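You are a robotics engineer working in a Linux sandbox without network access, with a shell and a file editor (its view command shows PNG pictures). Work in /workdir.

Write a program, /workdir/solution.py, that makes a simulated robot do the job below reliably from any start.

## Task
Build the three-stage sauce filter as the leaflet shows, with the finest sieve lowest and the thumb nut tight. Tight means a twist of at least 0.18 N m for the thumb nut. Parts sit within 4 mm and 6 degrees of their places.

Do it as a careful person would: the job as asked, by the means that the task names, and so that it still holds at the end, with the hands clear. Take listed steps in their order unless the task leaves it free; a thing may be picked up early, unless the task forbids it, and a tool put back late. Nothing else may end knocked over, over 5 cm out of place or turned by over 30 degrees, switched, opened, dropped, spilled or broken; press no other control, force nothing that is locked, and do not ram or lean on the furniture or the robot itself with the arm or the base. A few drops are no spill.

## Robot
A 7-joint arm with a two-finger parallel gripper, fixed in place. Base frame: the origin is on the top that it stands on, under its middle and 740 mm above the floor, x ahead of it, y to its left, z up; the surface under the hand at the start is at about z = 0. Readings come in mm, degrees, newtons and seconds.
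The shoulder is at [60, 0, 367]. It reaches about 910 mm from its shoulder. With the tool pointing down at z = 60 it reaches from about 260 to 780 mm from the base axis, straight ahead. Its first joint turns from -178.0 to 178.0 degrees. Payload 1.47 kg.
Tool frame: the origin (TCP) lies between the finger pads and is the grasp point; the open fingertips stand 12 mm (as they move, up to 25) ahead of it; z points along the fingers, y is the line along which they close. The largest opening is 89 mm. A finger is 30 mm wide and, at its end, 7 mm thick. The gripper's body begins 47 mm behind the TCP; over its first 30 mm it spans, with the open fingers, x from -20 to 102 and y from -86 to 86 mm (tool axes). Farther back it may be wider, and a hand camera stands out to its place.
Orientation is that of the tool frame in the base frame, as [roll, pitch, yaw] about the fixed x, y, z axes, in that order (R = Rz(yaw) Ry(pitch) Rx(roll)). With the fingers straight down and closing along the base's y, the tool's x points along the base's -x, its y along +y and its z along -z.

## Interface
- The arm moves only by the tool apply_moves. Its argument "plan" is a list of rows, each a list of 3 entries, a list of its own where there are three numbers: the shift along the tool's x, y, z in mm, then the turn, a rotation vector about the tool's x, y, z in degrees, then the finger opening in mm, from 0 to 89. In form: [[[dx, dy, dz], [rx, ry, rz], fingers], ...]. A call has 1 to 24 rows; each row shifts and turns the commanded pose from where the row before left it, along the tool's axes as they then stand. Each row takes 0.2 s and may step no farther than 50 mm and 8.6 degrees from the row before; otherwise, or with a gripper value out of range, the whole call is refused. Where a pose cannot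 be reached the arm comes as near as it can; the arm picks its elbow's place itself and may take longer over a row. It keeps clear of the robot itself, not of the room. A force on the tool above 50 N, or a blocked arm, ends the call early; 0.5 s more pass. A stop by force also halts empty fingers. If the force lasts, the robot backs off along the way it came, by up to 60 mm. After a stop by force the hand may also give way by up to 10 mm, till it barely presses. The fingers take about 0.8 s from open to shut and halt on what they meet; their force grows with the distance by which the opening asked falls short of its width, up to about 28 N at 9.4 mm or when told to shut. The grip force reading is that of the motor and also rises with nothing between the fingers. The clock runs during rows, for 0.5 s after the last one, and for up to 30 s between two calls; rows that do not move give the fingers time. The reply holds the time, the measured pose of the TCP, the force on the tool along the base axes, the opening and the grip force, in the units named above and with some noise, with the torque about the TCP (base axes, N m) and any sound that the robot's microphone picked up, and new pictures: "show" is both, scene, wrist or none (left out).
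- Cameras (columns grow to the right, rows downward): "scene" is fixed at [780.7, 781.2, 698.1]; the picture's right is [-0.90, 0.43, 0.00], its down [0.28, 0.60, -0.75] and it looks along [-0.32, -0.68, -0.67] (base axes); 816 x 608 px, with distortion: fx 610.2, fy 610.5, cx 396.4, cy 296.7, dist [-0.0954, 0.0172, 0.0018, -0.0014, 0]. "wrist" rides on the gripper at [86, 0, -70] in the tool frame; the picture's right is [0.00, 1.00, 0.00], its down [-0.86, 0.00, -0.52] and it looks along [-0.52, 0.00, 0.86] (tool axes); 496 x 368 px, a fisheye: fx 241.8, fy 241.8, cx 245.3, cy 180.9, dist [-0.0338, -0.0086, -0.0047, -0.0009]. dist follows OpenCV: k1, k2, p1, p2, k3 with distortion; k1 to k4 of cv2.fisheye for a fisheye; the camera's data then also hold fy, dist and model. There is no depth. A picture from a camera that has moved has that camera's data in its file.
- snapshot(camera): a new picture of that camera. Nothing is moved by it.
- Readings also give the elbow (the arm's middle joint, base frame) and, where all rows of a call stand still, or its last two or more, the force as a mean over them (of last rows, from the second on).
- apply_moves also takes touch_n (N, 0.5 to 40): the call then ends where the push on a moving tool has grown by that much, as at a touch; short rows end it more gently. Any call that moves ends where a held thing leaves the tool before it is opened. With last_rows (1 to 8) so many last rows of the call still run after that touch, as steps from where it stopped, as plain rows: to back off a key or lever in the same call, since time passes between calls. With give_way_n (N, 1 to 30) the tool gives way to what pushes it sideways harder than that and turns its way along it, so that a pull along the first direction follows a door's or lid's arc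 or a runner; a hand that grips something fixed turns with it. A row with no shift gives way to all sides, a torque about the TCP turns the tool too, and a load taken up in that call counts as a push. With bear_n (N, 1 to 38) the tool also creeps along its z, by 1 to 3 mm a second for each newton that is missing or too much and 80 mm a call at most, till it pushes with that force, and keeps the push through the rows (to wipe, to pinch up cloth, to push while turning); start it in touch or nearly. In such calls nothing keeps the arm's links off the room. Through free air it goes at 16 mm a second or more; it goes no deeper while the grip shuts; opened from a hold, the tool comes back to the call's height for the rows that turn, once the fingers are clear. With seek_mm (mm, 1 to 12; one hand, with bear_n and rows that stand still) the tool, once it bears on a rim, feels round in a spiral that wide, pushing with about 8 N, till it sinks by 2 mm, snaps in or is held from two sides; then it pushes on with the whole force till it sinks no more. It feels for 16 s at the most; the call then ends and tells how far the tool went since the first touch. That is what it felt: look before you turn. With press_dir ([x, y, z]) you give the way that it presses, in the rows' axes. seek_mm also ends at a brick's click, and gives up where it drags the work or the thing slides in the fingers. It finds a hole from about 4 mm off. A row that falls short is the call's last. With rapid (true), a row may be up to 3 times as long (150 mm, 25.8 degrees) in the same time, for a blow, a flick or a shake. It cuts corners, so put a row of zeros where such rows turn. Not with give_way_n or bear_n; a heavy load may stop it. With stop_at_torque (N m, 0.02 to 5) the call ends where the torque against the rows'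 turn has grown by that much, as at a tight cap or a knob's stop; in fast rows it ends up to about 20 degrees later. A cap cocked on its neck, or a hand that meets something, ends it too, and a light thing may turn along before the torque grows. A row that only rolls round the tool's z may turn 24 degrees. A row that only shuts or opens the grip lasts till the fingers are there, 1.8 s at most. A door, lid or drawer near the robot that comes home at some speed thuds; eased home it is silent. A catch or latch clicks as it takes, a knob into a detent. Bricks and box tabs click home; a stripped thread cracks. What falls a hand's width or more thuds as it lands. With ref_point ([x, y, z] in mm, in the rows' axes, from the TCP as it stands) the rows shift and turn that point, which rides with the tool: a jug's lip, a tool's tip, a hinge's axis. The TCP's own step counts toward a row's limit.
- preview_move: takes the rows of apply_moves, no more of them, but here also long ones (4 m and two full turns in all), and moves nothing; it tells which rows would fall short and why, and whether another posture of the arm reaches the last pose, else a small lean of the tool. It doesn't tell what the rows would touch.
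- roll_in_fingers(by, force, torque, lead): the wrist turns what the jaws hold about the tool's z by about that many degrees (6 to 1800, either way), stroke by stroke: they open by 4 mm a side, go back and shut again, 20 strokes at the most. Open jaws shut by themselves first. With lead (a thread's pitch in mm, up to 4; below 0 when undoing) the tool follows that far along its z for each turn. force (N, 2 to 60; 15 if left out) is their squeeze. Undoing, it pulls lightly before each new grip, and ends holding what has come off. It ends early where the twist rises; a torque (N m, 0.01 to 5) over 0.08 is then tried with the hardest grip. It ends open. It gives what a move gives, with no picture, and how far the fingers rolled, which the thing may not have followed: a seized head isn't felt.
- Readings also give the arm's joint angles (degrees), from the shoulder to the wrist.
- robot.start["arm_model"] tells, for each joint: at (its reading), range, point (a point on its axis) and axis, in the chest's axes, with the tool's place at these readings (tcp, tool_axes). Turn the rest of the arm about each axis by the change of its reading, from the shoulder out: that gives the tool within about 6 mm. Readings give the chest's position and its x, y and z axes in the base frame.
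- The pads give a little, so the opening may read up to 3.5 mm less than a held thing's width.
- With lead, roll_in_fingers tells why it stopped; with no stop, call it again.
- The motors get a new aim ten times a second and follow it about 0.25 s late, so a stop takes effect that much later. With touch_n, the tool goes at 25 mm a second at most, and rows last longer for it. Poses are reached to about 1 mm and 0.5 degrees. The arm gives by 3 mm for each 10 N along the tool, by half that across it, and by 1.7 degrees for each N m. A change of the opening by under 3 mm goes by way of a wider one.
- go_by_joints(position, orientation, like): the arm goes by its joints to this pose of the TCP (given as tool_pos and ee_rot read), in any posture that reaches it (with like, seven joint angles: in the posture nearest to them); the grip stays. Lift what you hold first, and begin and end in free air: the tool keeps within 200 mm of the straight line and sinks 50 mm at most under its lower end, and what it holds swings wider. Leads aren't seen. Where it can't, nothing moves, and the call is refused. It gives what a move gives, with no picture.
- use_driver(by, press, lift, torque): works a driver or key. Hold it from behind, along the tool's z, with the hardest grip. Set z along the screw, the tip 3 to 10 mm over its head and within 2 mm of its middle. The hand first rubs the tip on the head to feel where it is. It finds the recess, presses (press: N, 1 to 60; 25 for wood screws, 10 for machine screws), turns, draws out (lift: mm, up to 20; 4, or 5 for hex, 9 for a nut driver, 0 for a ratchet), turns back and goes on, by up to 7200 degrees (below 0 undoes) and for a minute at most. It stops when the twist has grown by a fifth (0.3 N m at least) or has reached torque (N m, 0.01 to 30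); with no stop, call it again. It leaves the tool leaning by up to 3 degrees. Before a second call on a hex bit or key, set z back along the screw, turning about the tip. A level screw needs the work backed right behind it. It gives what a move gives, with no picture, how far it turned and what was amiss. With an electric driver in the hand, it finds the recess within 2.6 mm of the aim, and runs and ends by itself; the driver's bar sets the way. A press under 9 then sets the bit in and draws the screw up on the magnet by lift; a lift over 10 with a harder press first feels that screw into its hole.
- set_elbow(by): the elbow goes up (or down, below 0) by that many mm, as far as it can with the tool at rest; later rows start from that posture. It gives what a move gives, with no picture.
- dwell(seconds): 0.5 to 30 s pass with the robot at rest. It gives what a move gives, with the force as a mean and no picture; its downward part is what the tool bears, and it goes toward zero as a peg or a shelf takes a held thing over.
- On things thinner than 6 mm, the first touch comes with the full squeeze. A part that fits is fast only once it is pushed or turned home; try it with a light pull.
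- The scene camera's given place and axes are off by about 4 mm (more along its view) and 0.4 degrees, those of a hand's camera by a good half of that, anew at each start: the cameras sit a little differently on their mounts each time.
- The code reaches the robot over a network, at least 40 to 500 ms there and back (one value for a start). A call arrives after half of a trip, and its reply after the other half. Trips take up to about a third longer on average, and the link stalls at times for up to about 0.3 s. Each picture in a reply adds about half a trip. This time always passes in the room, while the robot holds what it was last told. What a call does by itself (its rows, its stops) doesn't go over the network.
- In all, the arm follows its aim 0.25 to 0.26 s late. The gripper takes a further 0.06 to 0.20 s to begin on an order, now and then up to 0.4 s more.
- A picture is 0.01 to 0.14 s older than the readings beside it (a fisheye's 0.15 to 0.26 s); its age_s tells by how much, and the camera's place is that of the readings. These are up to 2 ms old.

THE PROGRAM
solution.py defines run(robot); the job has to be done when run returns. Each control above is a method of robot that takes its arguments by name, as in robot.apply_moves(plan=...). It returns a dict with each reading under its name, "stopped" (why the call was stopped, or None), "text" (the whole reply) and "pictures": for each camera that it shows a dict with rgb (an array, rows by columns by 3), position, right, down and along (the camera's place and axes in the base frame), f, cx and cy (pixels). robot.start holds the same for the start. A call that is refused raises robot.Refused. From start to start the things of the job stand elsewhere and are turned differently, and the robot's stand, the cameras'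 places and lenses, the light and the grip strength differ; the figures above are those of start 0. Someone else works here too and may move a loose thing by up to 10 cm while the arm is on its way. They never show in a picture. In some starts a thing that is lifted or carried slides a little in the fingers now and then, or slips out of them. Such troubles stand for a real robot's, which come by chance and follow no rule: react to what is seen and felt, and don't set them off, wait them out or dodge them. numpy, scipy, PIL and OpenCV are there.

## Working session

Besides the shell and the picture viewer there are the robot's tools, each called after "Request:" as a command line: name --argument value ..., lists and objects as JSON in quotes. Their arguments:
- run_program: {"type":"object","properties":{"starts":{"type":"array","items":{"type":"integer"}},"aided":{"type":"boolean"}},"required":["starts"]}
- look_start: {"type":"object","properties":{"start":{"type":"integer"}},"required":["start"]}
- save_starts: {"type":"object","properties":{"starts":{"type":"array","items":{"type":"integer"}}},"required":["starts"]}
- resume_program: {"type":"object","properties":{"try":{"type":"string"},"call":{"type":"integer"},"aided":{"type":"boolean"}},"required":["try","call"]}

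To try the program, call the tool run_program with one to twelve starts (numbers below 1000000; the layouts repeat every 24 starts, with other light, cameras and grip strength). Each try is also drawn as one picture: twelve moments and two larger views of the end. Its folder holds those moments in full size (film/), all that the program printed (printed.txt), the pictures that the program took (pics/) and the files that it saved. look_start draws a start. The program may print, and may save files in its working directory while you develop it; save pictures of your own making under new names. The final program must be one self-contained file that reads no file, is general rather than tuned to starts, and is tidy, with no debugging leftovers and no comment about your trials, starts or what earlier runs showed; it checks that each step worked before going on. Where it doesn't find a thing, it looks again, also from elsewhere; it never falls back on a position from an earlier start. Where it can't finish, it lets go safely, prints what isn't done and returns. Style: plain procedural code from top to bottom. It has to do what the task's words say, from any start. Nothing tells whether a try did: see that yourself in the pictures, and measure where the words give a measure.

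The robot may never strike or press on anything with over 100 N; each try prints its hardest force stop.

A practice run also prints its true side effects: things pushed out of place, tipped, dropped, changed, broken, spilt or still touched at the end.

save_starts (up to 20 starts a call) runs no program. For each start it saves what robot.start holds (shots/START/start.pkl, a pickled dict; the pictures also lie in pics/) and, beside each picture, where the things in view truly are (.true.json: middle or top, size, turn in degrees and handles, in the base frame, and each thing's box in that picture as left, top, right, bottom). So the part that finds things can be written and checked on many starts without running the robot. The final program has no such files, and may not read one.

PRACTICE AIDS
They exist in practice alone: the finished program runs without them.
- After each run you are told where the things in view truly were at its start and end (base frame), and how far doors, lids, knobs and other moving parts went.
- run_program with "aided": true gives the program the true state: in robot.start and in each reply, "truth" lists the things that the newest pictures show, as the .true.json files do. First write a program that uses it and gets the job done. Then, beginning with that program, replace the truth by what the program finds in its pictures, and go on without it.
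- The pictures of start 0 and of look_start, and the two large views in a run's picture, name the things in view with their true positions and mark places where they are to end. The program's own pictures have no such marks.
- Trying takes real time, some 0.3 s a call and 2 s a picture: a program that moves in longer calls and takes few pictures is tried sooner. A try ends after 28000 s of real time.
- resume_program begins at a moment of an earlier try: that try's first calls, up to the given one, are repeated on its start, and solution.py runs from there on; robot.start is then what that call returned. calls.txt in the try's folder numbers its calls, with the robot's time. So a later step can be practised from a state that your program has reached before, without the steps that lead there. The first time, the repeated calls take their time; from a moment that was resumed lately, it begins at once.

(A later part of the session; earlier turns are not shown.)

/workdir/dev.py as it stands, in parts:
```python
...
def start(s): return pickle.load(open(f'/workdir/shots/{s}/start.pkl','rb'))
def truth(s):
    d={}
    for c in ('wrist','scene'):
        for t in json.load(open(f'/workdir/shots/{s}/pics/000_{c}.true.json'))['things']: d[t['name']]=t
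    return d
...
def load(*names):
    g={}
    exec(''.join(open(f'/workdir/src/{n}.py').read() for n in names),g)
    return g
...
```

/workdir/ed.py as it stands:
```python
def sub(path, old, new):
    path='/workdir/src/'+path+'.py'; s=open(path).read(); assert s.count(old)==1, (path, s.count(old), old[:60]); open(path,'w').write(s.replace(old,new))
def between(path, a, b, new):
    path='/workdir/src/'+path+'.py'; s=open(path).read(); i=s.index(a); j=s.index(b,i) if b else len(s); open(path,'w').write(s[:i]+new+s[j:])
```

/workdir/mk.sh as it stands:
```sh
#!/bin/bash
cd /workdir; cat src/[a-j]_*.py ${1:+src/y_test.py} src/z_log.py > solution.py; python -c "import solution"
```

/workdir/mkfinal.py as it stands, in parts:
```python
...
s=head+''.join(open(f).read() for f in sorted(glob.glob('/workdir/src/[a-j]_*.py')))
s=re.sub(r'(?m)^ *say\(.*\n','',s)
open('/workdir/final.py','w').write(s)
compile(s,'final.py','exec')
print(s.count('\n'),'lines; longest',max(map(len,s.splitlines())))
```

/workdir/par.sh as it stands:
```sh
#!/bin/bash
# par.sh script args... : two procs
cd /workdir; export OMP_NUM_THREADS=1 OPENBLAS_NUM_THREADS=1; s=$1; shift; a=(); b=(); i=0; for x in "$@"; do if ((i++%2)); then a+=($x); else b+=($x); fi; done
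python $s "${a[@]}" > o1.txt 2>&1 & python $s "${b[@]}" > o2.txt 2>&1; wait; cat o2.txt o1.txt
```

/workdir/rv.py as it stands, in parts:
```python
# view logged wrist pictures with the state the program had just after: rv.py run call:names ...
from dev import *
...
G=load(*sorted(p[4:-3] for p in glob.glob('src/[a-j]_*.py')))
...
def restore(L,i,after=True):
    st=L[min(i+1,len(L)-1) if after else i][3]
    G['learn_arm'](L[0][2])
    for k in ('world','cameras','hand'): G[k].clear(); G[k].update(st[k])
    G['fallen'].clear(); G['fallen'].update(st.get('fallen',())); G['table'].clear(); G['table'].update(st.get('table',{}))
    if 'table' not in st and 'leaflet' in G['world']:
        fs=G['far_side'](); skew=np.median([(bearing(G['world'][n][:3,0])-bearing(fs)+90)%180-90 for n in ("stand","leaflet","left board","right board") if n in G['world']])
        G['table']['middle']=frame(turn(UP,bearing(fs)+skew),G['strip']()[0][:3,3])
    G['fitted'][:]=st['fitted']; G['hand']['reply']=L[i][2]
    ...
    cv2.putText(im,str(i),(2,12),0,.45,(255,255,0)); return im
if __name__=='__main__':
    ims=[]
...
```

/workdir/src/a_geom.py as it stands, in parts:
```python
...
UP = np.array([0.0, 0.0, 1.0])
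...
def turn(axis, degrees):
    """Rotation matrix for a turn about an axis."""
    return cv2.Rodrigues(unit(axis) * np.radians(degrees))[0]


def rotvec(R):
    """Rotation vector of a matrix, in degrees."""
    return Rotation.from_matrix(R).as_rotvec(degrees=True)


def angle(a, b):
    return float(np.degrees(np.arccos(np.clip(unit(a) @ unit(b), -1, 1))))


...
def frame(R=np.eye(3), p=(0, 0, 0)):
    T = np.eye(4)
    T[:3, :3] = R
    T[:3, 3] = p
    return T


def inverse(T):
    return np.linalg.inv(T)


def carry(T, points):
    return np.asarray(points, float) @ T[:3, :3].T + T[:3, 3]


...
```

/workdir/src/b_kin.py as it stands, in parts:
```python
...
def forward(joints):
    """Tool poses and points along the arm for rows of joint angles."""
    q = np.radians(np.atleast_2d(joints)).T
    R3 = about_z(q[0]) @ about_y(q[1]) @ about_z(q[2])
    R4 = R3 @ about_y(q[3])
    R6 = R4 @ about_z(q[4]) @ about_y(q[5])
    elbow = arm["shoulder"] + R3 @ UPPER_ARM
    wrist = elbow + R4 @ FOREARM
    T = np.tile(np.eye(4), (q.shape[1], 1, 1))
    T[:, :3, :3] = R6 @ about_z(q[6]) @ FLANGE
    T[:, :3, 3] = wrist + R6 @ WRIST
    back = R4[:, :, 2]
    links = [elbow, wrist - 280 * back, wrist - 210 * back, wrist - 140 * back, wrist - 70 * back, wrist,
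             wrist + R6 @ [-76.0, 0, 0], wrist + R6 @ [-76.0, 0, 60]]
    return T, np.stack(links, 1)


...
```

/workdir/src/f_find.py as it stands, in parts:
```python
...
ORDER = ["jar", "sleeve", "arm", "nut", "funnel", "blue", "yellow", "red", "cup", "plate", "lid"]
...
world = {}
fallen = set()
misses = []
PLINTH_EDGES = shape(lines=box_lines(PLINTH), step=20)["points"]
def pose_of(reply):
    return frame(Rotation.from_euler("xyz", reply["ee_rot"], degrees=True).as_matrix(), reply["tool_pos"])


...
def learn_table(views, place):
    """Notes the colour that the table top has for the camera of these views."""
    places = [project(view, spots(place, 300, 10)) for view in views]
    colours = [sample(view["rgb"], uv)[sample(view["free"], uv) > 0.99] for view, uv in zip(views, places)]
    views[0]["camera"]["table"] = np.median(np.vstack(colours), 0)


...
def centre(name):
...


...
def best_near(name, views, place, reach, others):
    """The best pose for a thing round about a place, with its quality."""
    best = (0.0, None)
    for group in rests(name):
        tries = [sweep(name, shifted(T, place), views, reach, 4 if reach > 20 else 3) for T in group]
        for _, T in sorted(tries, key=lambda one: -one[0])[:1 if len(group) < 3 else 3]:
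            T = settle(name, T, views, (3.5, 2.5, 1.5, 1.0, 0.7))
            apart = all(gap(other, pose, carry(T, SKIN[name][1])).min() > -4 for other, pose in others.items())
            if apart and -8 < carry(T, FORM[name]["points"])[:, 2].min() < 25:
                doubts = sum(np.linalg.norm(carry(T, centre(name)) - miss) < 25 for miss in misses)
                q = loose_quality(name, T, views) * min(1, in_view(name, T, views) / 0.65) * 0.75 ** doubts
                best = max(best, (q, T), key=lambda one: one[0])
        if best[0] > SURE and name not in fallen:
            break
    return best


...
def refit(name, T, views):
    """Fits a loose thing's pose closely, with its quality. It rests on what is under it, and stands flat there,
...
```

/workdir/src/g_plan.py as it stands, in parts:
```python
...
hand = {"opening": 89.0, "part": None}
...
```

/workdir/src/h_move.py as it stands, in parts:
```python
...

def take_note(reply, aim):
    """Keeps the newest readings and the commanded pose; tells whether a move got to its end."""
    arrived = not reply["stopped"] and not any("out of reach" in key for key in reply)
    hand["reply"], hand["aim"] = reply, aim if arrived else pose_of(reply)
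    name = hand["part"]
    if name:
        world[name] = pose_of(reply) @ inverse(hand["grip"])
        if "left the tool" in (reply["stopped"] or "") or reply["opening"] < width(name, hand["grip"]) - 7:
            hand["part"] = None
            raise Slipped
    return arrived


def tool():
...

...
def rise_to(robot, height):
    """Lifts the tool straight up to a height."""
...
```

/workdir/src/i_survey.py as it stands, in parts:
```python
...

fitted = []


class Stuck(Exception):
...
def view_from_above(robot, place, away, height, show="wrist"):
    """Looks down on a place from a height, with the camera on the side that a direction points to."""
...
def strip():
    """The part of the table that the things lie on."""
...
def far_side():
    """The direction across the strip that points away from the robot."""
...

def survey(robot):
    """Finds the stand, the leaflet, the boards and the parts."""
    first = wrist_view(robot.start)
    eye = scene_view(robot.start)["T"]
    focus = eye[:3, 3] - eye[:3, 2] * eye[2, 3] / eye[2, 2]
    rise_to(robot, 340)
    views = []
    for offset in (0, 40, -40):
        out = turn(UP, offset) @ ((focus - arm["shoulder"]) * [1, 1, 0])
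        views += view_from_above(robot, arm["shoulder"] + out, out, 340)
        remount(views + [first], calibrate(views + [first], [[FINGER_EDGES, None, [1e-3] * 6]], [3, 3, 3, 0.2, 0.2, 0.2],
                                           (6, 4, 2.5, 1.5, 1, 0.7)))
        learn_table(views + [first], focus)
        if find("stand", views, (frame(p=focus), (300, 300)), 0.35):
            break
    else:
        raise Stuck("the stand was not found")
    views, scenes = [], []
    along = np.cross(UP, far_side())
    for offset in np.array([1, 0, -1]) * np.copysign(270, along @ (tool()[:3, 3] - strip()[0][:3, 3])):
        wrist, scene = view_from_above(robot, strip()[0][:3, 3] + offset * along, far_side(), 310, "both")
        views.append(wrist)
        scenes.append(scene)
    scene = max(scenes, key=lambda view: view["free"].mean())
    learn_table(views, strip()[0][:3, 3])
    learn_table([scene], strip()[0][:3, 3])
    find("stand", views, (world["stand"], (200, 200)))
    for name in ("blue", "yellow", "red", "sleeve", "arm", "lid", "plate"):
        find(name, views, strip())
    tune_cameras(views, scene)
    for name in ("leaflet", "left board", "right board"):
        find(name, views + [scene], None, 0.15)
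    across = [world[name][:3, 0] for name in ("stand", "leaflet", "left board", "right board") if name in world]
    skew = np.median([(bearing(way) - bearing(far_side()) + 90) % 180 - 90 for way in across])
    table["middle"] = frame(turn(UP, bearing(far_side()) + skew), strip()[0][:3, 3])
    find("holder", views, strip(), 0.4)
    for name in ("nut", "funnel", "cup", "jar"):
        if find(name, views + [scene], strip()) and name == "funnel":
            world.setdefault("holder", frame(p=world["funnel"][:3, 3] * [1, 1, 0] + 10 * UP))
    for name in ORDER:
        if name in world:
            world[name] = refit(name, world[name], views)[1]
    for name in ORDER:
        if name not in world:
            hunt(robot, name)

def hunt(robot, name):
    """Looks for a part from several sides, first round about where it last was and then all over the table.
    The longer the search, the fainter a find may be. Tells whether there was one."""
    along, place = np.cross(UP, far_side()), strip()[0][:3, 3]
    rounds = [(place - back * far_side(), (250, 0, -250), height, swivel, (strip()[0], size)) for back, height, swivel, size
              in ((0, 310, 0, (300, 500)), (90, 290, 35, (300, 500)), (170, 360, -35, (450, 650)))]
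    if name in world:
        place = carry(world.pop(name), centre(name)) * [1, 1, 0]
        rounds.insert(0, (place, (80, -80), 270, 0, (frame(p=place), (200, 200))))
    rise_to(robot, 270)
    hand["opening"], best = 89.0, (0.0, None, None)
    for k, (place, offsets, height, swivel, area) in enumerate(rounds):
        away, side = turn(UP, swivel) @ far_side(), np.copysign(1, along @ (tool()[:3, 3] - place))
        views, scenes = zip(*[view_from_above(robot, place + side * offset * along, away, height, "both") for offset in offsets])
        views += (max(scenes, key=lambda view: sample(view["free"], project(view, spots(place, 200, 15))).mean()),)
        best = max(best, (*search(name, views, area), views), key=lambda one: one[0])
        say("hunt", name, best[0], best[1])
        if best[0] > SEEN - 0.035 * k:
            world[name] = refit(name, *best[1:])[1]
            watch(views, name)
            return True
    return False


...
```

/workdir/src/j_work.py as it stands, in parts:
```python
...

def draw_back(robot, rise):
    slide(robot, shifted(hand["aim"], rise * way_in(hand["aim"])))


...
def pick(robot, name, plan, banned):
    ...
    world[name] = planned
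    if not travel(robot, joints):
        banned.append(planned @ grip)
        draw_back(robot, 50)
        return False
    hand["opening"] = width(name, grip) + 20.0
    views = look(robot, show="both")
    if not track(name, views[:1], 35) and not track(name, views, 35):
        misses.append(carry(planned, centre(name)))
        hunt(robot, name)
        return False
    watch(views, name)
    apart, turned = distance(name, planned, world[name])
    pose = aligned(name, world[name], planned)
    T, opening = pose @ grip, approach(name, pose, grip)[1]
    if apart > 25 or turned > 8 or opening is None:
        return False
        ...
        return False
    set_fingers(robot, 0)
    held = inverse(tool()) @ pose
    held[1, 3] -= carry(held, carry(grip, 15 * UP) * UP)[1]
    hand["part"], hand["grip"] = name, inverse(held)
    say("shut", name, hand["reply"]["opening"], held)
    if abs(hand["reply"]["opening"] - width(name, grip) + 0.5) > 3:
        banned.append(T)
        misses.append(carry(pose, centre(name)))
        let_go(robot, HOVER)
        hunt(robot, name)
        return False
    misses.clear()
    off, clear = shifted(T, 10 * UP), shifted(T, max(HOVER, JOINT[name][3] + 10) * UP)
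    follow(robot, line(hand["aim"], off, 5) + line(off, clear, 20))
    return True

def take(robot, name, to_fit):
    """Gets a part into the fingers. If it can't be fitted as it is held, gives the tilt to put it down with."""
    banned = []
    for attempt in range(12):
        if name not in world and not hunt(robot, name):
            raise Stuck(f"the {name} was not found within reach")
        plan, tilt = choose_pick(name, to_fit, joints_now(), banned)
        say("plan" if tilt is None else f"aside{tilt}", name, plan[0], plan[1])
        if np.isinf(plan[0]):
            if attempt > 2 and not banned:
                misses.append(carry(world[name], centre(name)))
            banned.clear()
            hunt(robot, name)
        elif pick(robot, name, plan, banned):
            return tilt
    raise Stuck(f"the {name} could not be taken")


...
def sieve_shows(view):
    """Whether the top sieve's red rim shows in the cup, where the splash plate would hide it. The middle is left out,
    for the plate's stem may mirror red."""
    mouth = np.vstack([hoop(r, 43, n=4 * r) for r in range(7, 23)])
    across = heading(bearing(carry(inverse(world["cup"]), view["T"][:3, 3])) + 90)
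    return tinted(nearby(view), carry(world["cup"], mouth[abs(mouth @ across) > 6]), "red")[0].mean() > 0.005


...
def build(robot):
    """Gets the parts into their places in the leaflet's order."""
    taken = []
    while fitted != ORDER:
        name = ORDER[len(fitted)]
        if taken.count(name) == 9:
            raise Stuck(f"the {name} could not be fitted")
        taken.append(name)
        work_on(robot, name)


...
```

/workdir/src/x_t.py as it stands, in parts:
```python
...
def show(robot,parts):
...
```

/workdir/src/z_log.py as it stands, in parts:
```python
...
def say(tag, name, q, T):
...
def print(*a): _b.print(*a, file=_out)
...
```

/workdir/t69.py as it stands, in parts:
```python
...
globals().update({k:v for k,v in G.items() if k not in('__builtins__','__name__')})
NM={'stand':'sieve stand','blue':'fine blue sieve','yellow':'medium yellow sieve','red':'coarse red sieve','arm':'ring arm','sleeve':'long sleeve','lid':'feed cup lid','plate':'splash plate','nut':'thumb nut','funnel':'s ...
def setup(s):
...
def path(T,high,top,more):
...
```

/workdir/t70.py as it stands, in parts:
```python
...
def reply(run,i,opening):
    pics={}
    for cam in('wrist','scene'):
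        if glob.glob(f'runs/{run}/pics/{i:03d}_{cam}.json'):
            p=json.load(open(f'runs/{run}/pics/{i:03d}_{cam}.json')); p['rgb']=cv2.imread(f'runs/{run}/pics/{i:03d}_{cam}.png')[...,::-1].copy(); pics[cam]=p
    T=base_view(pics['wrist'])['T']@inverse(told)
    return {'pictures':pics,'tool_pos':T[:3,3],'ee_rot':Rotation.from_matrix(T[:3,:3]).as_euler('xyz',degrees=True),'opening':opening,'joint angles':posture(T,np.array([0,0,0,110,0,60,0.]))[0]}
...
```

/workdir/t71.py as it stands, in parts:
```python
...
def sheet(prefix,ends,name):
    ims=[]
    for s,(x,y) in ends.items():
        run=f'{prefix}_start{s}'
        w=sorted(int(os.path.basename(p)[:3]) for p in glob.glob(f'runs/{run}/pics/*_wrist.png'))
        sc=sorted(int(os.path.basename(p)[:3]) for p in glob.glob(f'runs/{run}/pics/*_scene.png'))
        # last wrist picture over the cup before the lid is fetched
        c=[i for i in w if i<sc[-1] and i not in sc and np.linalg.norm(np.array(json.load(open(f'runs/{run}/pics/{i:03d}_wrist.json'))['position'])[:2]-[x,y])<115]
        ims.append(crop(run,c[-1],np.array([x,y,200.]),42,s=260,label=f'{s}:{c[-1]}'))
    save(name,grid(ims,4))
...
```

```bash
cd /workdir && cat > rp.py <<'E'
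# replay of a final-build try's pictures: Replay(run) acts as the robot for survey()
from rv import *
import os,json
S0=start(215)
def pic(run,i,cam):
    f=f'runs/{run}/pics/{i:03d}_{cam}'
    if not os.path.exists(f+'.png'): return None
    p=json.load(open(f+'.json')); p['rgb']=cv2.imread(f+'.png')[...,::-1].copy(); return p
def camT(p): return frame(Rotation.from_matrix(np.array([p['right'],p['down'],p['along']]).T).as_matrix(),p['position'])
MOUNT=inverse(pose_of(S0))@camT(S0['pictures']['wrist'])
def reply(run,i,like,opening=88.7):
    P={c:pic(run,i,c) for c in('wrist','scene')}; T=camT(P['wrist'])@inverse(MOUNT)
    q=G['posture'](T,np.array(like),1/10)[0]
    return dict(stopped=None,tool_pos=T[:3,3].tolist(),ee_rot=Rotation.from_matrix(T[:3,:3]).as_euler('xyz',degrees=True).tolist(),opening=opening,pictures=P,time_s=i,**{'joint angles':like if q is None else q})
class Replay:
    Refused=KeyError
    def __init__(s,run):
        s.run=run; s.ids=sorted(int(os.path.basename(p)[:3]) for p in glob.glob(f'runs/{run}/pics/*_wrist.png'))[1:]
        n=int(run.split('start')[1]); base=start(n) if os.path.exists(f'shots/{n}/start.pkl') else start(n%24)
        G['learn_arm'](base); s.like=base['joint angles']; s.start=dict(base,**reply(run,0,s.like)); s.last=s.start
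    def go_by_joints(s,position,orientation,like):
        s.like=like; s.last=dict(s.last,tool_pos=position,ee_rot=orientation,**{'joint angles':like}); return s.last
    def apply_moves(s,plan,show=None,**k):
        if show: s.last=reply(s.run,s.ids.pop(0),s.like); return s.last
        T=pose_of(s.last)
        for d,r,_ in plan: T=T@frame(turn(r,np.linalg.norm(r)),d)
        s.last=dict(s.last,tool_pos=T[:3,3].tolist()); return s.last
def talk(tag,name,q,T):
    if tag!='route': print(f"#{G['hand']['reply']['time_s']} {tag} {name} {q:.2f}", '' if T is None else f"{np.round(T[:3,3]).astype(int).tolist()} {angle(T[:3,2],UP):.0f}",end=' | ')
def begin(run):
    for k in ('world','table','cameras','fallen','misses','fitted'): G[k].clear()
    G['hand'].update(opening=89.0,part=None); r=Replay(run); G['take_note'](r.start,pose_of(r.start)); return r
if __name__=='__main__':
    G['say']=talk
    for run in sys.argv[1:]: print('\n==',run); G['survey'](begin(run))
E
python rp.py 028_start215
```

```text
== 028_start215
#2 find stand 0.39 [452, -186, 0] 0 | #9 find stand 0.46 [452, -188, 0] 0 | #9 find blue 0.53 [670, -305, 9] 1 | #9 find yellow 0.45 [538, -296, 9] 3 | #9 find red 0.57 [588, -379, 10] 1 | #9 find sleeve 0.51 [405, 89, -1] 1 | #9 find arm 0.43 [297, 121, 7] 1 | #9 find lid 0.75 [605, -228, 10] 2 | #9 find plate 0.39 [328, -83, 4] 10 | #9 find leaflet 0.86 [621, -29, 0] 0 | #9 find left board 0.65 [302, 16, 0] 0 | #9 find right board 0.68 [641, -324, 0] 0 | #9 find holder 0.00  | #9 find nut 0.49 [420, 11, 9] 3 | #9 find funnel 0.28 [727, -362, -1] 11 | #9 find cup 0.35 [325, -84, 18] 5 | #9 find jar 0.34 [195, 44, 11] 2 | #16 hunt funnel 0.28 [725, -363, -1] 13 | #22 hunt funnel 0.29 [727, -366, 0] 11 | 
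```

```bash
cd /workdir && cat > t72.py <<'E'
from rp import *
import time
N={'plate':'splash plate','lid':'feed cup lid','funnel':'steel funnel','cup':'feed cup','jar':'catch jar'}
keep={}
_find=G['find']
def find(name,views,area,least=0.3):
    keep['views']=views; return _find(name,views,area,least)
G['find']=find; G['hunt']=lambda r,n:print('HUNT',n,end=' ')
for run in sys.argv[1:]:
    Q={}; G['say']=lambda tag,n,q,T:Q.__setitem__(n,q)
    try: G['survey'](begin(run))
    except Exception as e: print(run,'ERR',repr(e)); continue
    tr=truth(int(run.split('start')[1])%24); W=G['world']
    others={n:T for n,T in W.items() if n not in N and n!='holder'}
    views=[G['without'](v,others) for v in keep['views']]
    s=f"{run[-3:]} h{Q['holder']*100:.0f} "
    for at,full in N.items():
        if full not in tr: continue
        p=np.array(tr[full]['middle'],float)*[1,1,0]
        ok=at in W and np.linalg.norm((carry(W[at],G['centre'](at))-p)[:2])<10
        s+=f"| {at[0].upper()}{Q[at]*100:.0f}{'' if ok else '!!'}: "+' '.join(f"{G['best_near'](n,views,p,12,others)[0]*100:2.0f}"+('*' if n==at else '') for n in N)+' '
    print(s,flush=True)
E
python -c "
from dev import *
print(list(truth(0).values())[0])"; time ./par.sh t72.py $(cd runs; ls -d 027* 028* 023*) | sort
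```

```text
{'name': 'sieve stand', 'centre': [501.0, 168.0, 65.0], 'size': [120.0, 155.0, 129.0], 'yaw': -134.0, 'tilt': 0, 'foot_top_z': [0.0, 129.0], 'box': [335, 277, 452, 386]}
               ~~~~~~~~^^^^^^^^^^
               ~~~~~~~~^^^^^^^^^^
    p=np.array(tr[full]['middle'],float)*[1,1,0]
    p=np.array(tr[full]['middle'],float)*[1,1,0]
  File "/workdir/t72.py", line 19, in <module>
  File "/workdir/t72.py", line 19, in <module>
HUNT nut Traceback (most recent call last):
KeyError: 'middle'
KeyError: 'middle'
Traceback (most recent call last):
real	0m30.285s
user	0m51.000s
sys	0m0.683s
```

```bash
cd /workdir && sed -i "s/\['middle'\]/['centre']/" t72.py && time ./par.sh t72.py $(cd runs; ls -d 027* 028* 023*) | sed 's/^\(\(HUNT [a-z]* \)*\)\(.*\)/\3 \1/' | sort
```

```text
189 h11 | P57: 57* 28 11 14 24 | L69: 34 67* 13 18 22 | F44: 36 32 44* 35 30 | C39: 23 25 28 39* 24 | J37:  9  7 21 25 37*  
190 h30 | P36: 36* 18  7 10 17 | L72: 30 60* 15 20 24 | F45: 17 19 45* 30 22 | C41: 17 28 30 41* 25 | J51: 12  9 19 23 51*  HUNT nut 
191 h19 | P41: 36* 22  8  8 13 | L76: 38 78*  0 24 26 | F46: 40 33 46* 40 34 | C42: 21 20 35 42* 23 | J40: 11 10 19 22 40*  
192 h13 | P44: 37* 26 10 11 14 | L60: 27 46*  0 19 21 | F42: 25 30 42* 36 30 | C44: 26 31  0 46* 25 | J50: 11  9 15 25 50*  
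193 h45 | P51: 45* 22 14 15 23 | L74: 30 60*  0 21 22 | F45: 14 14 45* 26 21 | C39: 14 15 28 39* 25 | J47: 10  7 19 21 47*  HUNT sleeve 
194 h9 | P46: 49* 22  8 10 19 | L73: 35 61* 17 23 23 | F43: 32 32 43* 34 26 | C42: 27 30 32 41*  0 | J52: 11  9 22 26 52*  
195 h13 | P59: 58* 23 12 14 24 | L74: 29 59*  0 23 19 | F45: 30 29 45* 35 29 | C52: 25 35 34 52* 26 | J51: 12  9 17 23 51*  
196 h17 | P40: 42*  0 10 12 16 | L74: 28 59* 19 23 21 | F43: 34 29 43* 37 32 | C40: 12 14 30 40* 21 | J35:  9  6 17 18 35*  
197 h57 | P55: 55* 23  9 11 21 | L73: 35 71*  0 18 24 | F46:  9 14 46* 36 24 | C48: 19 18  0 48* 27 | J42: 10  8 16 22 42*  
198 h17 | P56: 47* 21 13 16 26 | L75: 35 72*  0 26 23 | F42: 30 30 41* 35 33 | C40: 23  8 29 40* 23 | J51: 11  9 18 25 51*  
199 h13 | P58: 59* 28 12 16 25 | L51: 25 43*  0 16 18 | F52: 26 35 52* 37 30 | C36:  6  8 30 36* 19 | J52: 11  8 21 23 52*  
200 h11 | P56: 55* 26 12 15 25 | L73: 30 59* 17 20 20 | F46: 26 32 46* 33 27 | C29!!: 18 20 21 29* 22 | J47: 10 10 18 24 47*  HUNT cup 
201 h53 | P57: 59* 25 12 15 24 | L74: 31 60* 21 24 20 | F43: 23 22 43* 35 19 | C37: 20 24 30 36* 23 | J49: 10  8 20 25 49*  
202 h54 | P51: 45* 16 11 12 21 | L55: 22 43* 13 15 17 | F44: 15 13 44* 30 24 | C40: 13 15 31 40* 20 | J37: 11  9 16 20 37*  
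203 h16 | P55: 46* 19 10 12 20 | L76: 36 74*  0  0 27 | F46: 31 34 46* 35 30 | C34: 24 18 27 34* 22 | J46: 12  9 18 23 46*  
204 h13 | P57: 58* 30 11 13 23 | L71: 31 60* 20 23 17 | F43: 30 27 43* 34 29 | C39: 10 16 26 39* 23 | J53: 12  9 17 24 53*  
205 h11 | P44: 55* 27 10 14 23 | L72: 33 63*  0  0 22 | F41: 34 29 41* 33 33 | C48: 27 29  0 48* 23 | J37: 10  9 17 21 37*  
206 h11 | P38: 44* 22  9 11 17 | L71: 36 69* 15 22 23 | F42: 24 24 42* 35 29 | C48: 28 29 36 48* 26 | J12!!:  7  6  9 16 25*  HUNT jar 
207 h12 | P59: 58* 27  0 15 26 | L48: 24 42*  0 13 21 | F46: 28 37 46* 33 29 | C39: 24 22 32 39* 23 | J53: 11  9 21 27 53*  
208 h11 | P58: 55* 24 11 17 24 | L73: 30 59* 17 21 23 | F44: 28 24 44* 37 30 | C44: 16 19 34 44* 24 | J51: 12  8 15 23 50*  
209 h18 | P63: 60* 26 14 16 27 | L59: 26 49*  0 17 17 | F42: 32 27 42* 38 34 | C44: 24 19 35 44* 24 | J40: 11 10 15 23 40*  
210 h14 | P53: 50* 24 13 16 20 | L71: 32 57* 19 23 20 | F45: 26 25 45* 34 31 | C43: 11 13 33 43* 21 | J48: 11  8 15 21 48*  
211 h57 | P50: 44*  0 11 15 24 | L71: 34 70*  0  0 23 | F48: 19 20 48* 37 26 | C40: 22 24 28 40* 28 | J50: 11 10 18 26 50*  
212 h58 | P45: 47* 29 12 14 22 | L64: 34 64*  0  0 23 | F51: 18 26 51* 33 27 | C40: 24 18 28 40* 21 | J52: 11  9 20 25 52*  
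213 h12 | P47: 54* 25 10 14 23 | L69: 33 67* 15 19 22 | F45: 30 30 45* 36 31 | C39: 22 17 29 39* 24 | J40:  9  5 21 18 41*  HUNT nut 
214 h28 | P35: 35* 18  7  9 17 | L76: 34 61* 17 20 25 | F46: 14 14 46* 31 22 | C39: 16 16 28 39* 23 | J51: 10  7 22 27 51*  HUNT sleeve 
215 h0 | P39!!: 34* 21  7 12 12 | L75: 33 74* 20  0 23 | F28!!: 39 33 39* 37 34 | C35!!: 19 22 28 33* 21 | J34: 16 14 15 20 34*  HUNT funnel 
216 h16 | P44: 38* 24  9 10 15 | L59: 25 47* 15 18 20 | F51: 30 35 51* 35 29 | C46: 29 37 33 46* 27 | J52: 11 11 16 27 52*  
217 h42 | P52: 45* 22  9 14 25 | L72: 32 60*  0 23 21 | F44: 14 12 44* 29 24 | C35: 22 28 25 35* 26 | J42: 11  6 20 23 42*  
218 h12 | P38: 43* 19  8  9 17 | L75: 29 57* 15 22 21 | F41: 26 25 41* 33 30 | C43: 25 31 34 43* 23 | J51: 12  9 18 24 51*  
219 h10 | P56: 58* 26 13 14 24 | L69: 30 57*  0 21 21 | F46: 32 32 46* 31 28 | C45: 19 26 30 45* 24 | J51: 11 10 17 25 51*  
220 h17 | P42: 45* 22  9 11 19 | L72: 32 63* 18 23 22 | F41: 26 27 41* 39 31 | C40: 16 16 30 39* 20 | J35: 11  9 15 18 35*  
221 h59 | P59: 55* 24 11 13 23 | L74: 39 75*  0 23 26 | F54: 18 20 54* 38 25 | C55: 22 26  0 55* 27 | J42: 11  9  0 23 42*  
222 h17 | P58: 47* 21 11 16 27 | L75: 36 72*  0 26 24 | F41: 29 31 41* 37 33 | C38: 16 15 26 38* 20 | J52: 11 10 20 25 52*  
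223 h12 | P57: 57* 26 12 16 23 | L51: 26 41* 15 17 17 | F48: 30 34 48* 34 30 | C29!!:  7  9 23 29* 17 | J52: 11 10 18 24 52*  HUNT cup 
224 h15 | P57: 54* 26 12 15 24 | L75: 32 61* 19 22 23 | F48: 29 33 48* 35 29 | C34: 21 20 24 34* 24 | J49: 12 10 18 25 49*  
real	8m43.846s
user	16m47.677s
sys	0m3.696s
```

```bash
cd /workdir; rm -rf src_bak9; cp -r src src_bak9; python - <<'E'
from ed import *
sub('i_survey','''fitted = []

''','''# The order in which parts are looked for. Among the faint ones, each may pass for one that follows it.
PLAIN = ["blue", "yellow", "red", "sleeve", "arm", "lid"]
FAINT = ["funnel", "cup", "plate", "nut", "jar"]
fitted = []

''')
sub('i_survey','''def survey(robot):''','''def look_over(robot):
    """Looks down on the whole strip; gives those views and the clearest one of the scene camera."""
    along, place = np.cross(UP, far_side()), strip()[0][:3, 3]
    offsets = np.array([1, 0, -1]) * np.copysign(270, along @ (tool()[:3, 3] - place))
    views, scenes = zip(*[view_from_above(robot, place + offset * along, far_side(), 310, "both") for offset in offsets])
    return list(views), max(scenes, key=lambda view: view["free"].mean())


def find_parts(robot, views, scene):
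    """Finds the loose parts, and looks from elsewhere for those that the views don't show."""
    loose = [name for name in PLAIN + FAINT if name not in fitted]
    for name in loose:
        if name not in world and find(name, views + [scene], strip()) and name == "funnel":
            world.setdefault("holder", frame(p=world["funnel"][:3, 3] * [1, 1, 0] + 10 * UP))
    for name in loose:
        if name in world:
            world[name] = refit(name, world[name], views)[1]
    for name in loose:
        if name not in world:
            hunt(robot, name)


def survey(robot):''')
between('i_survey','''    views, scenes = [], []
    along = np.cross(UP, far_side())''','''    learn_table(views, strip()[0][:3, 3])''','''    views, scene = look_over(robot)
''')
sub('i_survey','''    for name in ("blue", "yellow", "red", "sleeve", "arm", "lid", "plate"):''','''    for name in PLAIN:''')
between('i_survey','''    for name in ("nut", "funnel", "cup", "jar"):''','''def hunt(robot, name):''','''    find_parts(robot, views, scene)


def survey_again(robot):
    """Forgets the loose parts and finds them anew, in case one was taken for another."""
    for name in ORDER[len(fitted):]:
        world.pop(name, None)
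    rise_to(robot, 310)
    hand["opening"] = 89.0
    find_parts(robot, *look_over(robot))


''')
sub('j_work','''    for attempt in range(12):
        if name not in world and not hunt(robot, name):
            raise''','''    for attempt in range(16):
        if attempt == 6 or name not in world and not hunt(robot, name):
            survey_again(robot)
        if name not in world:
            raise''')
sub('j_work','''        taken.append(name)
''','''        if taken.count(name) == 4:
            survey_again(robot)
        taken.append(name)
''')
sub('j_work','misses.append(carry(planned, centre(name)))','note_miss(name, planned)')
sub('j_work','misses.append(carry(pose, centre(name)))','note_miss(name, pose)')
sub('j_work','misses.append(carry(world[name], centre(name)))','note_miss(name, world[name])')
sub('j_work','''def draw_back(robot, rise):''','''def note_miss(name, T):
    """Notes a place where a part seemed to be but was not, so that the next search doubts it."""
    misses.setdefault(name, []).append(carry(T, centre(name)))


def draw_back(robot, rise):''')
sub('f_find','misses = []','misses = {}')
sub('f_find','for miss in misses)','for miss in misses.get(name, ()))')
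E
cat ed.py; sed -n '/^def look_over/,/^def hunt/p' src/i_survey.py
cat > t73.py <<'E'
# survey replay vs truth, old (src_bak9) against new
from rp import *
N={'stand':'sieve stand','plate':'splash plate','lid':'feed cup lid','funnel':'steel funnel','cup':'feed cup','jar':'catch jar','nut':'thumb nut','sleeve':'long sleeve','blue':'fine blue sieve','yellow':'medium yellow sieve','red':'coarse red sieve','arm':'ring arm'}
G['hunt']=lambda r,n:H.append(n)
for run in sys.argv[1:]:
    Q={};H=[]; G['say']=lambda tag,n,q,T:Q.__setitem__(n,q)
    G['survey'](begin(run))
    tr=truth(int(run.split('start')[1])%24); W=G['world']
    E={n:(carry(W[n],G['centre'](n))-tr[f]['centre'])[:2] for n,f in N.items() if n in W and f in tr and n!='stand'}
    m=G['cameras']['wrist']['mount']
    print(run[-3:],' '.join(f"{n[0]}{Q[n]*100:.0f}" for n in('funnel','cup','plate','nut','jar')),'med %.1f'%np.median([np.linalg.norm(e) for e in E.values()]),{n:int(np.linalg.norm(e)) for n,e in E.items() if np.linalg.norm(e)>6} or '','hunt',H,np.round(m[:3,3],1),flush=True)
E
time ./par.sh t73.py $(cd runs; ls -d 027* 028* 023*) | sort
```

```text
def sub(path, old, new):
    path='/workdir/src/'+path+'.py'; s=open(path).read(); assert s.count(old)==1, (path, s.count(old), old[:60]); open(path,'w').write(s.replace(old,new))
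def between(path, a, b, new):
    path='/workdir/src/'+path+'.py'; s=open(path).read(); i=s.index(a); j=s.index(b,i) if b else len(s); open(path,'w').write(s[:i]+new+s[j:])
def look_over(robot):
    """Looks down on the whole strip; gives those views and the clearest one of the scene camera."""
    along, place = np.cross(UP, far_side()), strip()[0][:3, 3]
    offsets = np.array([1, 0, -1]) * np.copysign(270, along @ (tool()[:3, 3] - place))
    views, scenes = zip(*[view_from_above(robot, place + offset * along, far_side(), 310, "both") for offset in offsets])
    return list(views), max(scenes, key=lambda view: view["free"].mean())


def find_parts(robot, views, scene):
    """Finds the loose parts, and looks from elsewhere for those that the views don't show."""
    loose = [name for name in PLAIN + FAINT if name not in fitted]
    for name in loose:
        if name not in world and find(name, views + [scene], strip()) and name == "funnel":
            world.setdefault("holder", frame(p=world["funnel"][:3, 3] * [1, 1, 0] + 10 * UP))
    for name in loose:
        if name in world:
            world[name] = refit(name, world[name], views)[1]
    for name in loose:
        if name not in world:
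            hunt(robot, name)


def survey(robot):
    """Finds the stand, the leaflet, the boards and the parts."""
    first = wrist_view(robot.start)
    eye = scene_view(robot.start)["T"]
    focus = eye[:3, 3] - eye[:3, 2] * eye[2, 3] / eye[2, 2]
    rise_to(robot, 340)
    views = []
    for offset in (0, 40, -40):
        out = turn(UP, offset) @ ((focus - arm["shoulder"]) * [1, 1, 0])
        views += view_from_above(robot, arm["shoulder"] + out, out, 340)
        remount(views + [first], calibrate(views + [first], [[FINGER_EDGES, None, [1e-3] * 6]], [3, 3, 3, 0.2, 0.2, 0.2],
                                           (6, 4, 2.5, 1.5, 1, 0.7)))
        learn_table(views + [first], focus)
        if find("stand", views, (frame(p=focus), (300, 300)), 0.35):
            break
    else:
        raise Stuck("the stand was not found")
    views, scene = look_over(robot)
    learn_table(views, strip()[0][:3, 3])
    learn_table([scene], strip()[0][:3, 3])
    find("stand", views, (world["stand"], (200, 200)))
    for name in PLAIN:
        find(name, views, strip())
    tune_cameras(views, scene)
    for name in ("leaflet", "left board", "right board"):
        find(name, views + [scene], None, 0.15)
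    across = [world[name][:3, 0] for name in ("stand", "leaflet", "left board", "right board") if name in world]
    skew = np.median([(bearing(way) - bearing(far_side()) + 90) % 180 - 90 for way in across])
    table["middle"] = frame(turn(UP, bearing(far_side()) + skew), strip()[0][:3, 3])
    find("holder", views, strip(), 0.4)
    find_parts(robot, views, scene)


def survey_again(robot):
    """Forgets the loose parts and finds them anew, in case one was taken for another."""
    for name in ORDER[len(fitted):]:
        world.pop(name, None)
    rise_to(robot, 310)
    hand["opening"] = 89.0
    find_parts(robot, *look_over(robot))


def hunt(robot, name):
189 f44 c39 p57 n34 j38 med 2.8  hunt [] [-0.3  0.  -1.3]
190 f45 c40 p36 n30 j51 med 2.5  hunt ['nut'] [-0.8  2.5 -3.8]
191 f46 c42 p37 n53 j40 med 1.7  hunt [] [-2.6 -0.3 -0.1]
192 f41 c44 p37 n58 j50 med 3.0  hunt [] [-0.7  0.3 -1.4]
193 f45 c39 p45 n48 j46 med 2.7  hunt [] [-1.9  0.4 -5.3]
194 f43 c41 p49 n55 j52 med 4.0  hunt [] [-1.8  0.2 -3. ]
195 f45 c52 p58 n54 j51 med 1.6  hunt [] [-0.5  0.1 -1.2]
196 f43 c40 p40 n53 j34 med 3.4  hunt [] [ 2.6 -0.2  0.2]
197 f46 c48 p55 n55 j42 med 2.6  hunt [] [ 0.1  0.4 -0.2]
198 f42 c40 p46 n37 j51 med 3.2  hunt [] [-1.3 -0.9 -4.9]
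199 f52 c35 p58 n65 j52 med 2.3  hunt [] [-0.4  3.1 -1.7]
200 f46 c29 p55 n37 j47 med 2.8  hunt ['cup'] [-2.6 -0.8  1.9]
201 f42 c37 p58 n57 j49 med 0.8  hunt [] [-2.7 -0.5 -0.8]
202 f44 c41 p45 n38 j37 med 2.7  hunt [] [-1.4  0.1 -2.8]
203 f46 c34 p45 n45 j46 med 1.6  hunt [] [0.1 1.7 0.2]
204 f43 c40 p58 n48 j53 med 2.6  hunt [] [-1.5 -0.6 -3.5]
205 f41 c49 p54 n47 j37 med 3.4 {'sleeve': 6} hunt [] [-1.7  0.8 -4.3]
206 f42 c48 p44 n50 j13 med 1.6  hunt ['jar'] [ 0.   1.8 -5.3]
207 f46 c39 p58 n55 j53 med 3.7  hunt [] [-0.2  3.1  2.9]
208 f45 c44 p55 n49 j50 med 1.9  hunt [] [ 0.6  0.8 -2.5]
209 f42 c45 p60 n52 j40 med 3.9  hunt [] [-0.9  0.1  2.8]
210 f45 c43 p50 n45 j48 med 3.4  hunt [] [-1.9  2.2  2.9]
211 f48 c40 p44 n32 j50 med 4.2  hunt [] [ 0.8  1.5 -3.9]
212 f51 c40 p47 n64 j52 med 2.3  hunt [] [-1.2  2.1 -0.8]
213 f45 c38 p54 n25 j40 med 1.6  hunt ['nut'] [-1.7 -1.1  0.5]
214 f45 c39 p35 n37 j53 med 3.1  hunt [] [-2.1 -0.7 -2.7]
215 f40 c34 p34 n49 j34 med 2.8  hunt [] [1.5 0.8 1. ]
216 f51 c46 p38 n58 j52 med 0.9  hunt [] [-0.4  2.  -2.5]
217 f44 c35 p45 n51 j42 med 5.2 {'sleeve': 6, 'blue': 6, 'yellow': 6, 'red': 6} hunt [] [ 0.5 -1.2  1.5]
218 f41 c43 p44 n49 j51 med 1.0  hunt [] [0.2 2.6 0. ]
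219 f46 c45 p58 n56 j51 med 4.2  hunt [] [-2.7  0.7  1.3]
220 f41 c40 p44 n53 j35 med 2.7  hunt [] [-0.8 -0.5 -1.1]
221 f54 c55 p54 n62 j42 med 3.3  hunt [] [-0.9  0.7 -4.6]
222 f41 c38 p47 n34 j52 med 3.4  hunt [] [-1.4  1.  -2.7]
223 f48 c29 p56 n63 j52 med 3.2  hunt ['cup'] [-1.9 -1.  -3.7]
224 f48 c34 p54 n37 j49 med 2.7  hunt [] [-4.8 -1.  -2.6]
real	6m59.068s
user	13m23.394s
sys	0m3.020s
```

```bash
cd /workdir && cat > t74.py <<'E'
from rp import *
import copy
_tune=G['tune_cameras']
class Done(Exception): pass
def tune(views,scene):
    W=dict(G['world']); m0=G['cameras']['wrist']['mount'].copy(); out=[]
    p=np.array(tr['splash plate']['centre'],float)*[1,1,0]
    for withp in (0,1):
        G['world'].clear(); G['world'].update(W); G['remount'](views,m0); G['remount']([scene],np.eye(4))
        if withp: G['world']['plate']=G['best_near']('plate',views,p,12,{})[1]
        _tune(views,scene); out.append((G['cameras']['wrist']['mount'],G['project'](scene,np.array([t['centre'] for t in tr.values()]))))
    d=inverse(out[0][0])@out[1][0]
    print(run[-3:],np.round(d[:3,3],1),np.round(rotvec(d[:3,:3]),2),'scene px %.1f'%np.linalg.norm(out[0][1]-out[1][1],axis=1).max(),flush=True); raise Done
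G['tune_cameras']=tune
for run in sys.argv[1:]:
    tr=truth(int(run.split('start')[1])%24)
    try: G['survey'](begin(run))
    except Done: pass
E
time ./par.sh t74.py $(cd runs; ls -d 027* 028*) | sort
```

```text
201 [ 0.  0. -0.] [ 0.01 -0.01  0.01] scene px 0.3
202 [ 0.  0. -0.] [ 0.   -0.02  0.01] scene px 0.7
203 [-0.  0. -0.] [0. 0. 0.] scene px 0.2
204 [ 0. -0.  0.] [-0.01 -0.01  0.01] scene px 0.1
205 [-0.  0. -0.] [0.02 0.   0.01] scene px 0.6
206 [ 0.  0. -0.] [ 0.   -0.    0.01] scene px 0.0
207 [ 0. -0.  0.] [-0.   -0.01  0.  ] scene px 0.3
208 [ 0.  0. -0.] [ 0.01 -0.01  0.01] scene px 0.2
209 [-0.  0. -0.] [ 0. -0. -0.] scene px 0.1
210 [ 0.  0. -0.] [ 0.01 -0.01  0.  ] scene px 0.1
211 [-0.  0. -0.] [ 0.01  0.01 -0.  ] scene px 0.1
212 [-0. -0.  0.] [-0.  0. -0.] scene px 0.1
213 [ 0.  0. -0.] [ 0.02 -0.02  0.01] scene px 0.1
214 [ 0. -0.  0.] [-0. -0. -0.] scene px 0.1
215 [-0.  0. -0.] [0.02 0.   0.  ] scene px 0.4
216 [0. 0. 0.] [ 0. -0. -0.] scene px 0.1
217 [ 0.  0. -0.] [ 0. -0.  0.] scene px 0.0
218 [ 0.  0. -0.] [ 0.01 -0.    0.01] scene px 0.1
219 [ 0.  0. -0.] [ 0.01 -0.01  0.01] scene px 0.1
220 [-0.  0. -0.] [0.   0.01 0.  ] scene px 0.6
221 [0. 0. 0.] [ 0.   -0.01  0.  ] scene px 0.2
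222 [-0.  0.  0.] [-0.  0.  0.] scene px 0.1
223 [ 0.  0. -0.] [ 0.01 -0.    0.01] scene px 0.1
224 [ 0.  0. -0.] [ 0.   -0.01  0.01] scene px 0.1
real	1m59.062s
user	3m48.686s
sys	0m1.319s
```

```bash
cd /workdir && cp src/y_test.py src/x_stacktest.py && cat > src/y_test.py <<'E'
_survey=survey
def survey(robot):
    _survey(robot)
    a,b=[('funnel','cup'),('plate','lid')][int(robot.start['pictures']['scene']['f']*10)%2]
    world[a],world[b]=world[b],world[a]; say('DROP swap',a+b,0,None)
E
./mk.sh test
```

```text
(no output)
```

Request:
run_program --starts '[215,1,3,4]' --aided true

```text
start 215: the program ran to its end; ended at 914 s after 307 calls; force stops 0; side effects: none; picture: runs/030_start215/film.png
truly, at the start (base frame, mm): sieve stand middle [492.0, -159.0, 65.0], turned 129.0 degrees; catch jar middle [198.0, 42.0, 42.0], turned -45.0 degrees; long sleeve middle [406.0, 85.0, 41.0], turned -155.0 degrees; ring arm middle [271.0, 162.0, 23.0], turned -149.0 degrees; steel funnel middle [325.0, -85.0, 38.0], turned -45.0 degrees; fine blue sieve middle [670.0, -307.0, 23.0], turned 151.0 degrees; medium yellow sieve middle [539.0, -299.0, 23.0], turned -45.0 degrees; coarse red sieve middle [588.0, -382.0, 23.0], turned -25.0 degrees; feed cup middle [737.0, -363.0, 32.0], turned -45.0 degrees; splash plate middle [797.0, -309.0, 20.0], turned 91.0 degrees; feed cup lid middle [606.0, -231.0, 24.0], turned -45.0 degrees; thumb nut middle [421.0, 8.0, 22.0], turned 70.0 degrees; funnel board middle [304.0, 14.0, 23.0], turned -45.0 degrees; filter leaflet middle [693.0, 34.0, 133.0], turned -47.0 degrees
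truly, at the end (base frame, mm): sieve stand middle [491.0, -159.0, 65.0], turned 129.0 degrees; catch jar middle [515.0, -140.0, 45.0], turned -61.0 degrees; long sleeve middle [450.0, -193.0, 54.0], turned 154.0 degrees; ring arm middle [490.0, -160.0, 108.0], turned 129.0 degrees; steel funnel middle [514.0, -139.0, 95.0], turned -42.0 degrees; fine blue sieve middle [514.0, -140.0, 126.0], turned 160.0 degrees; medium yellow sieve middle [514.0, -140.0, 144.0], turned -22.0 degrees; coarse red sieve middle [513.0, -140.0, 162.0], turned -2.0 degrees; feed cup middle [392.0, -349.0, 29.0], turned 14.0 degrees; splash plate middle [797.0, -309.0, 20.0], turned 91.0 degrees; feed cup lid middle [606.0, -231.0, 24.0], turned -45.0 degrees; thumb nut middle [450.0, -192.0, 132.0], turned 91.0 degrees; funnel board middle [304.0, 14.0, 23.0], turned -45.0 degrees
cpu 173.3 fitted 8 Not done: the cup was not found within reach. Still to fit: cup, plate, lid.

start 1: the program ran to its end; ended at 1141 s after 384 calls; force stops 0; side effects: none; picture: runs/030_start1/film.png
truly, at the start (base frame, mm): sieve stand middle [513.0, 182.0, 65.0], turned -136.0 degrees; catch jar middle [803.0, 289.0, 32.0], turned 82.0 degrees; long sleeve middle [650.0, 410.0, 51.0], turned -135.0 degrees; ring arm middle [747.0, 369.0, 23.0], turned 135.0 degrees; steel funnel middle [595.0, 280.0, 36.0], turned 178.0 degrees; fine blue sieve middle [298.0, 69.0, 23.0], turned -44.0 degrees; medium yellow sieve middle [378.0, 134.0, 23.0], turned -136.0 degrees; coarse red sieve middle [357.0, -141.0, 13.0], turned 14.0 degrees; feed cup middle [296.0, -81.0, 32.0], turned 37.0 degrees; splash plate middle [397.0, -42.0, 26.0], turned 23.0 degrees; feed cup lid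 middle [472.0, 29.0, 24.0], turned 89.0 degrees; thumb nut middle [696.0, 256.0, 22.0], turned -89.0 degrees; sieve board middle [349.0, 30.0, 5.0], turned -136.0 degrees; filter leaflet middle [718.0, -17.0, 133.0], turned -131.0 degrees
truly, at the end (base frame, mm): sieve stand middle [514.0, 182.0, 65.0], turned -136.0 degrees; catch jar middle [493.0, 203.0, 45.0], turned -23.0 degrees; long sleeve middle [551.0, 144.0, 54.0], turned -152.0 degrees; ring arm middle [515.0, 182.0, 108.0], turned -137.0 degrees; steel funnel middle [494.0, 205.0, 95.0], turned 176.0 degrees; fine blue sieve middle [494.0, 206.0, 126.0], turned -46.0 degrees; medium yellow sieve middle [494.0, 206.0, 144.0], turned -153.0 degrees; coarse red sieve middle [494.0, 205.0, 162.0], turned 56.0 degrees; feed cup middle [404.0, 341.0, 29.0], turned -15.0 degrees; splash plate middle [397.0, -42.0, 26.0], turned 23.0 degrees; feed cup lid middle [472.0, 29.0, 24.0], turned 89.0 degrees; thumb nut middle [550.0, 144.0, 132.0], turned -45.0 degrees; sieve board middle [349.0, 30.0, 5.0], turned -136.0 degrees
cpu 274.6 fitted 8 Not done: the cup was not found within reach. Still to fit: cup, plate, lid.

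start 3: the program ran to its end; ended at 706 s after 212 calls; force stops 0; side effects: none; picture: runs/030_start3/film.png
truly, at the start (base frame, mm): sieve stand middle [450.0, 133.0, 65.0], turned -132.0 degrees; catch jar middle [637.0, 400.0, 42.0], turned -137.0 degrees; long sleeve middle [624.0, 208.0, 51.0], turned 153.0 degrees; ring arm middle [719.0, 242.0, 21.0], turned 37.0 degrees; steel funnel middle [506.0, 278.0, 38.0], turned -137.0 degrees; fine blue sieve middle [219.0, -18.0, 23.0], turned 60.0 degrees; medium yellow sieve middle [327.0, 37.0, 23.0], turned -45.0 degrees; coarse red sieve middle [211.0, 108.0, 13.0], turned 105.0 degrees; feed cup middle [306.0, -201.0, 22.0], turned 52.0 degrees; splash plate middle [304.0, -71.0, 26.0], turned -135.0 degrees; feed cup lid middle [411.0, -33.0, 24.0], turned 29.0 degrees; thumb nut middle [536.0, 192.0, 22.0], turned -19.0 degrees; sieve board middle [276.0, -42.0, 5.0], turned -135.0 degrees; filter leaflet middle [629.0, -78.0, 133.0], turned -127.0 degrees; funnel board middle [605.0, 295.0, 23.0], turned -137.0 degrees
truly, at the end (base frame, mm): sieve stand middle [449.0, 129.0, 65.0], turned -135.0 degrees; catch jar middle [427.0, 151.0, 45.0], turned 178.0 degrees; long sleeve middle [486.0, 91.0, 54.0], turned 127.0 degrees; ring arm middle [450.0, 129.0, 108.0], turned -136.0 degrees; steel funnel middle [430.0, 150.0, 95.0], turned 178.0 degrees; fine blue sieve middle [429.0, 151.0, 126.0], turned 89.0 degrees; medium yellow sieve middle [430.0, 152.0, 144.0], turned -31.0 degrees; coarse red sieve middle [430.0, 151.0, 162.0], turned 104.0 degrees; feed cup middle [430.0, 152.0, 189.0], turned 138.0 degrees; feed cup lid middle [429.0, 152.0, 217.0], turned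 -31.0 degrees; thumb nut middle [486.0, 92.0, 132.0], turned 177.0 degrees; filter leaflet middle [629.0, -78.0, 133.0], turned -127.0 degrees; funnel board middle [605.0, 295.0, 23.0], turned -137.0 degrees; sieve board middle [276.0, -42.0, 5.0], turned -135.0 degrees
cpu 76.3 fitted 11 The filter is built and the thumb nut is tight.

start 4: the program ran to its end; ended at 1171 s after 392 calls; force stops 0; side effects: none; picture: runs/030_start4/film.png
truly, at the start (base frame, mm): sieve stand middle [266.0, -349.0, 65.0], turned -90.0 degrees; catch jar middle [187.0, -2.0, 42.0], turned -88.0 degrees; long sleeve middle [158.0, -293.0, 13.0], turned 178.0 degrees; ring arm middle [375.0, -48.0, 19.0], turned 117.0 degrees; steel funnel middle [194.0, -182.0, 38.0], turned -88.0 degrees; fine blue sieve middle [170.0, -678.0, 23.0], turned -90.0 degrees; medium yellow sieve middle [170.0, -492.0, 23.0], turned -90.0 degrees; coarse red sieve middle [148.0, -581.0, 23.0], turned -70.0 degrees; feed cup middle [303.0, -614.0, 32.0], turned 150.0 degrees; splash plate middle [360.0, -707.0, 16.0], turned -42.0 degrees; feed cup lid middle [300.0, -487.0, 24.0], turned 52.0 degrees; thumb nut middle [324.0, -183.0, 22.0], turned 41.0 degrees; sieve board middle [225.0, -585.0, 5.0], turned -90.0 degrees; filter leaflet middle [501.0, -352.0, 133.0], turned -87.0 degrees; funnel board middle [246.0, -94.0, 23.0], turned -88.0 degrees
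truly, at the end (base frame, mm): sieve stand middle [271.0, -350.0, 65.0], turned -86.0 degrees; catch jar middle [241.0, -351.0, 45.0], turned -174.0 degrees; long sleeve middle [322.0, -346.0, 54.0], turned 43.0 degrees; ring arm middle [271.0, -349.0, 108.0], turned -87.0 degrees; steel funnel middle [240.0, -351.0, 95.0], turned -99.0 degrees; fine blue sieve middle [241.0, -350.0, 126.0], turned -102.0 degrees; medium yellow sieve middle [241.0, -349.0, 144.0], turned -86.0 degrees; coarse red sieve middle [241.0, -350.0, 162.0], turned -6.0 degrees; feed cup middle [140.0, -408.0, 29.0], turned 135.0 degrees; splash plate middle [360.0, -707.0, 16.0], turned -42.0 degrees; feed cup lid middle [300.0, -487.0, 24.0], turned 52.0 degrees; thumb nut middle [323.0, -346.0, 132.0], turned 92.0 degrees; sieve board middle [225.0, -585.0, 5.0], turned -90.0 degrees
cpu 234.1 fitted 8 The funnel slipped out of the fingers.|Not done: the cup was not found within reach. Still to fit: cup, plate, lid.
```

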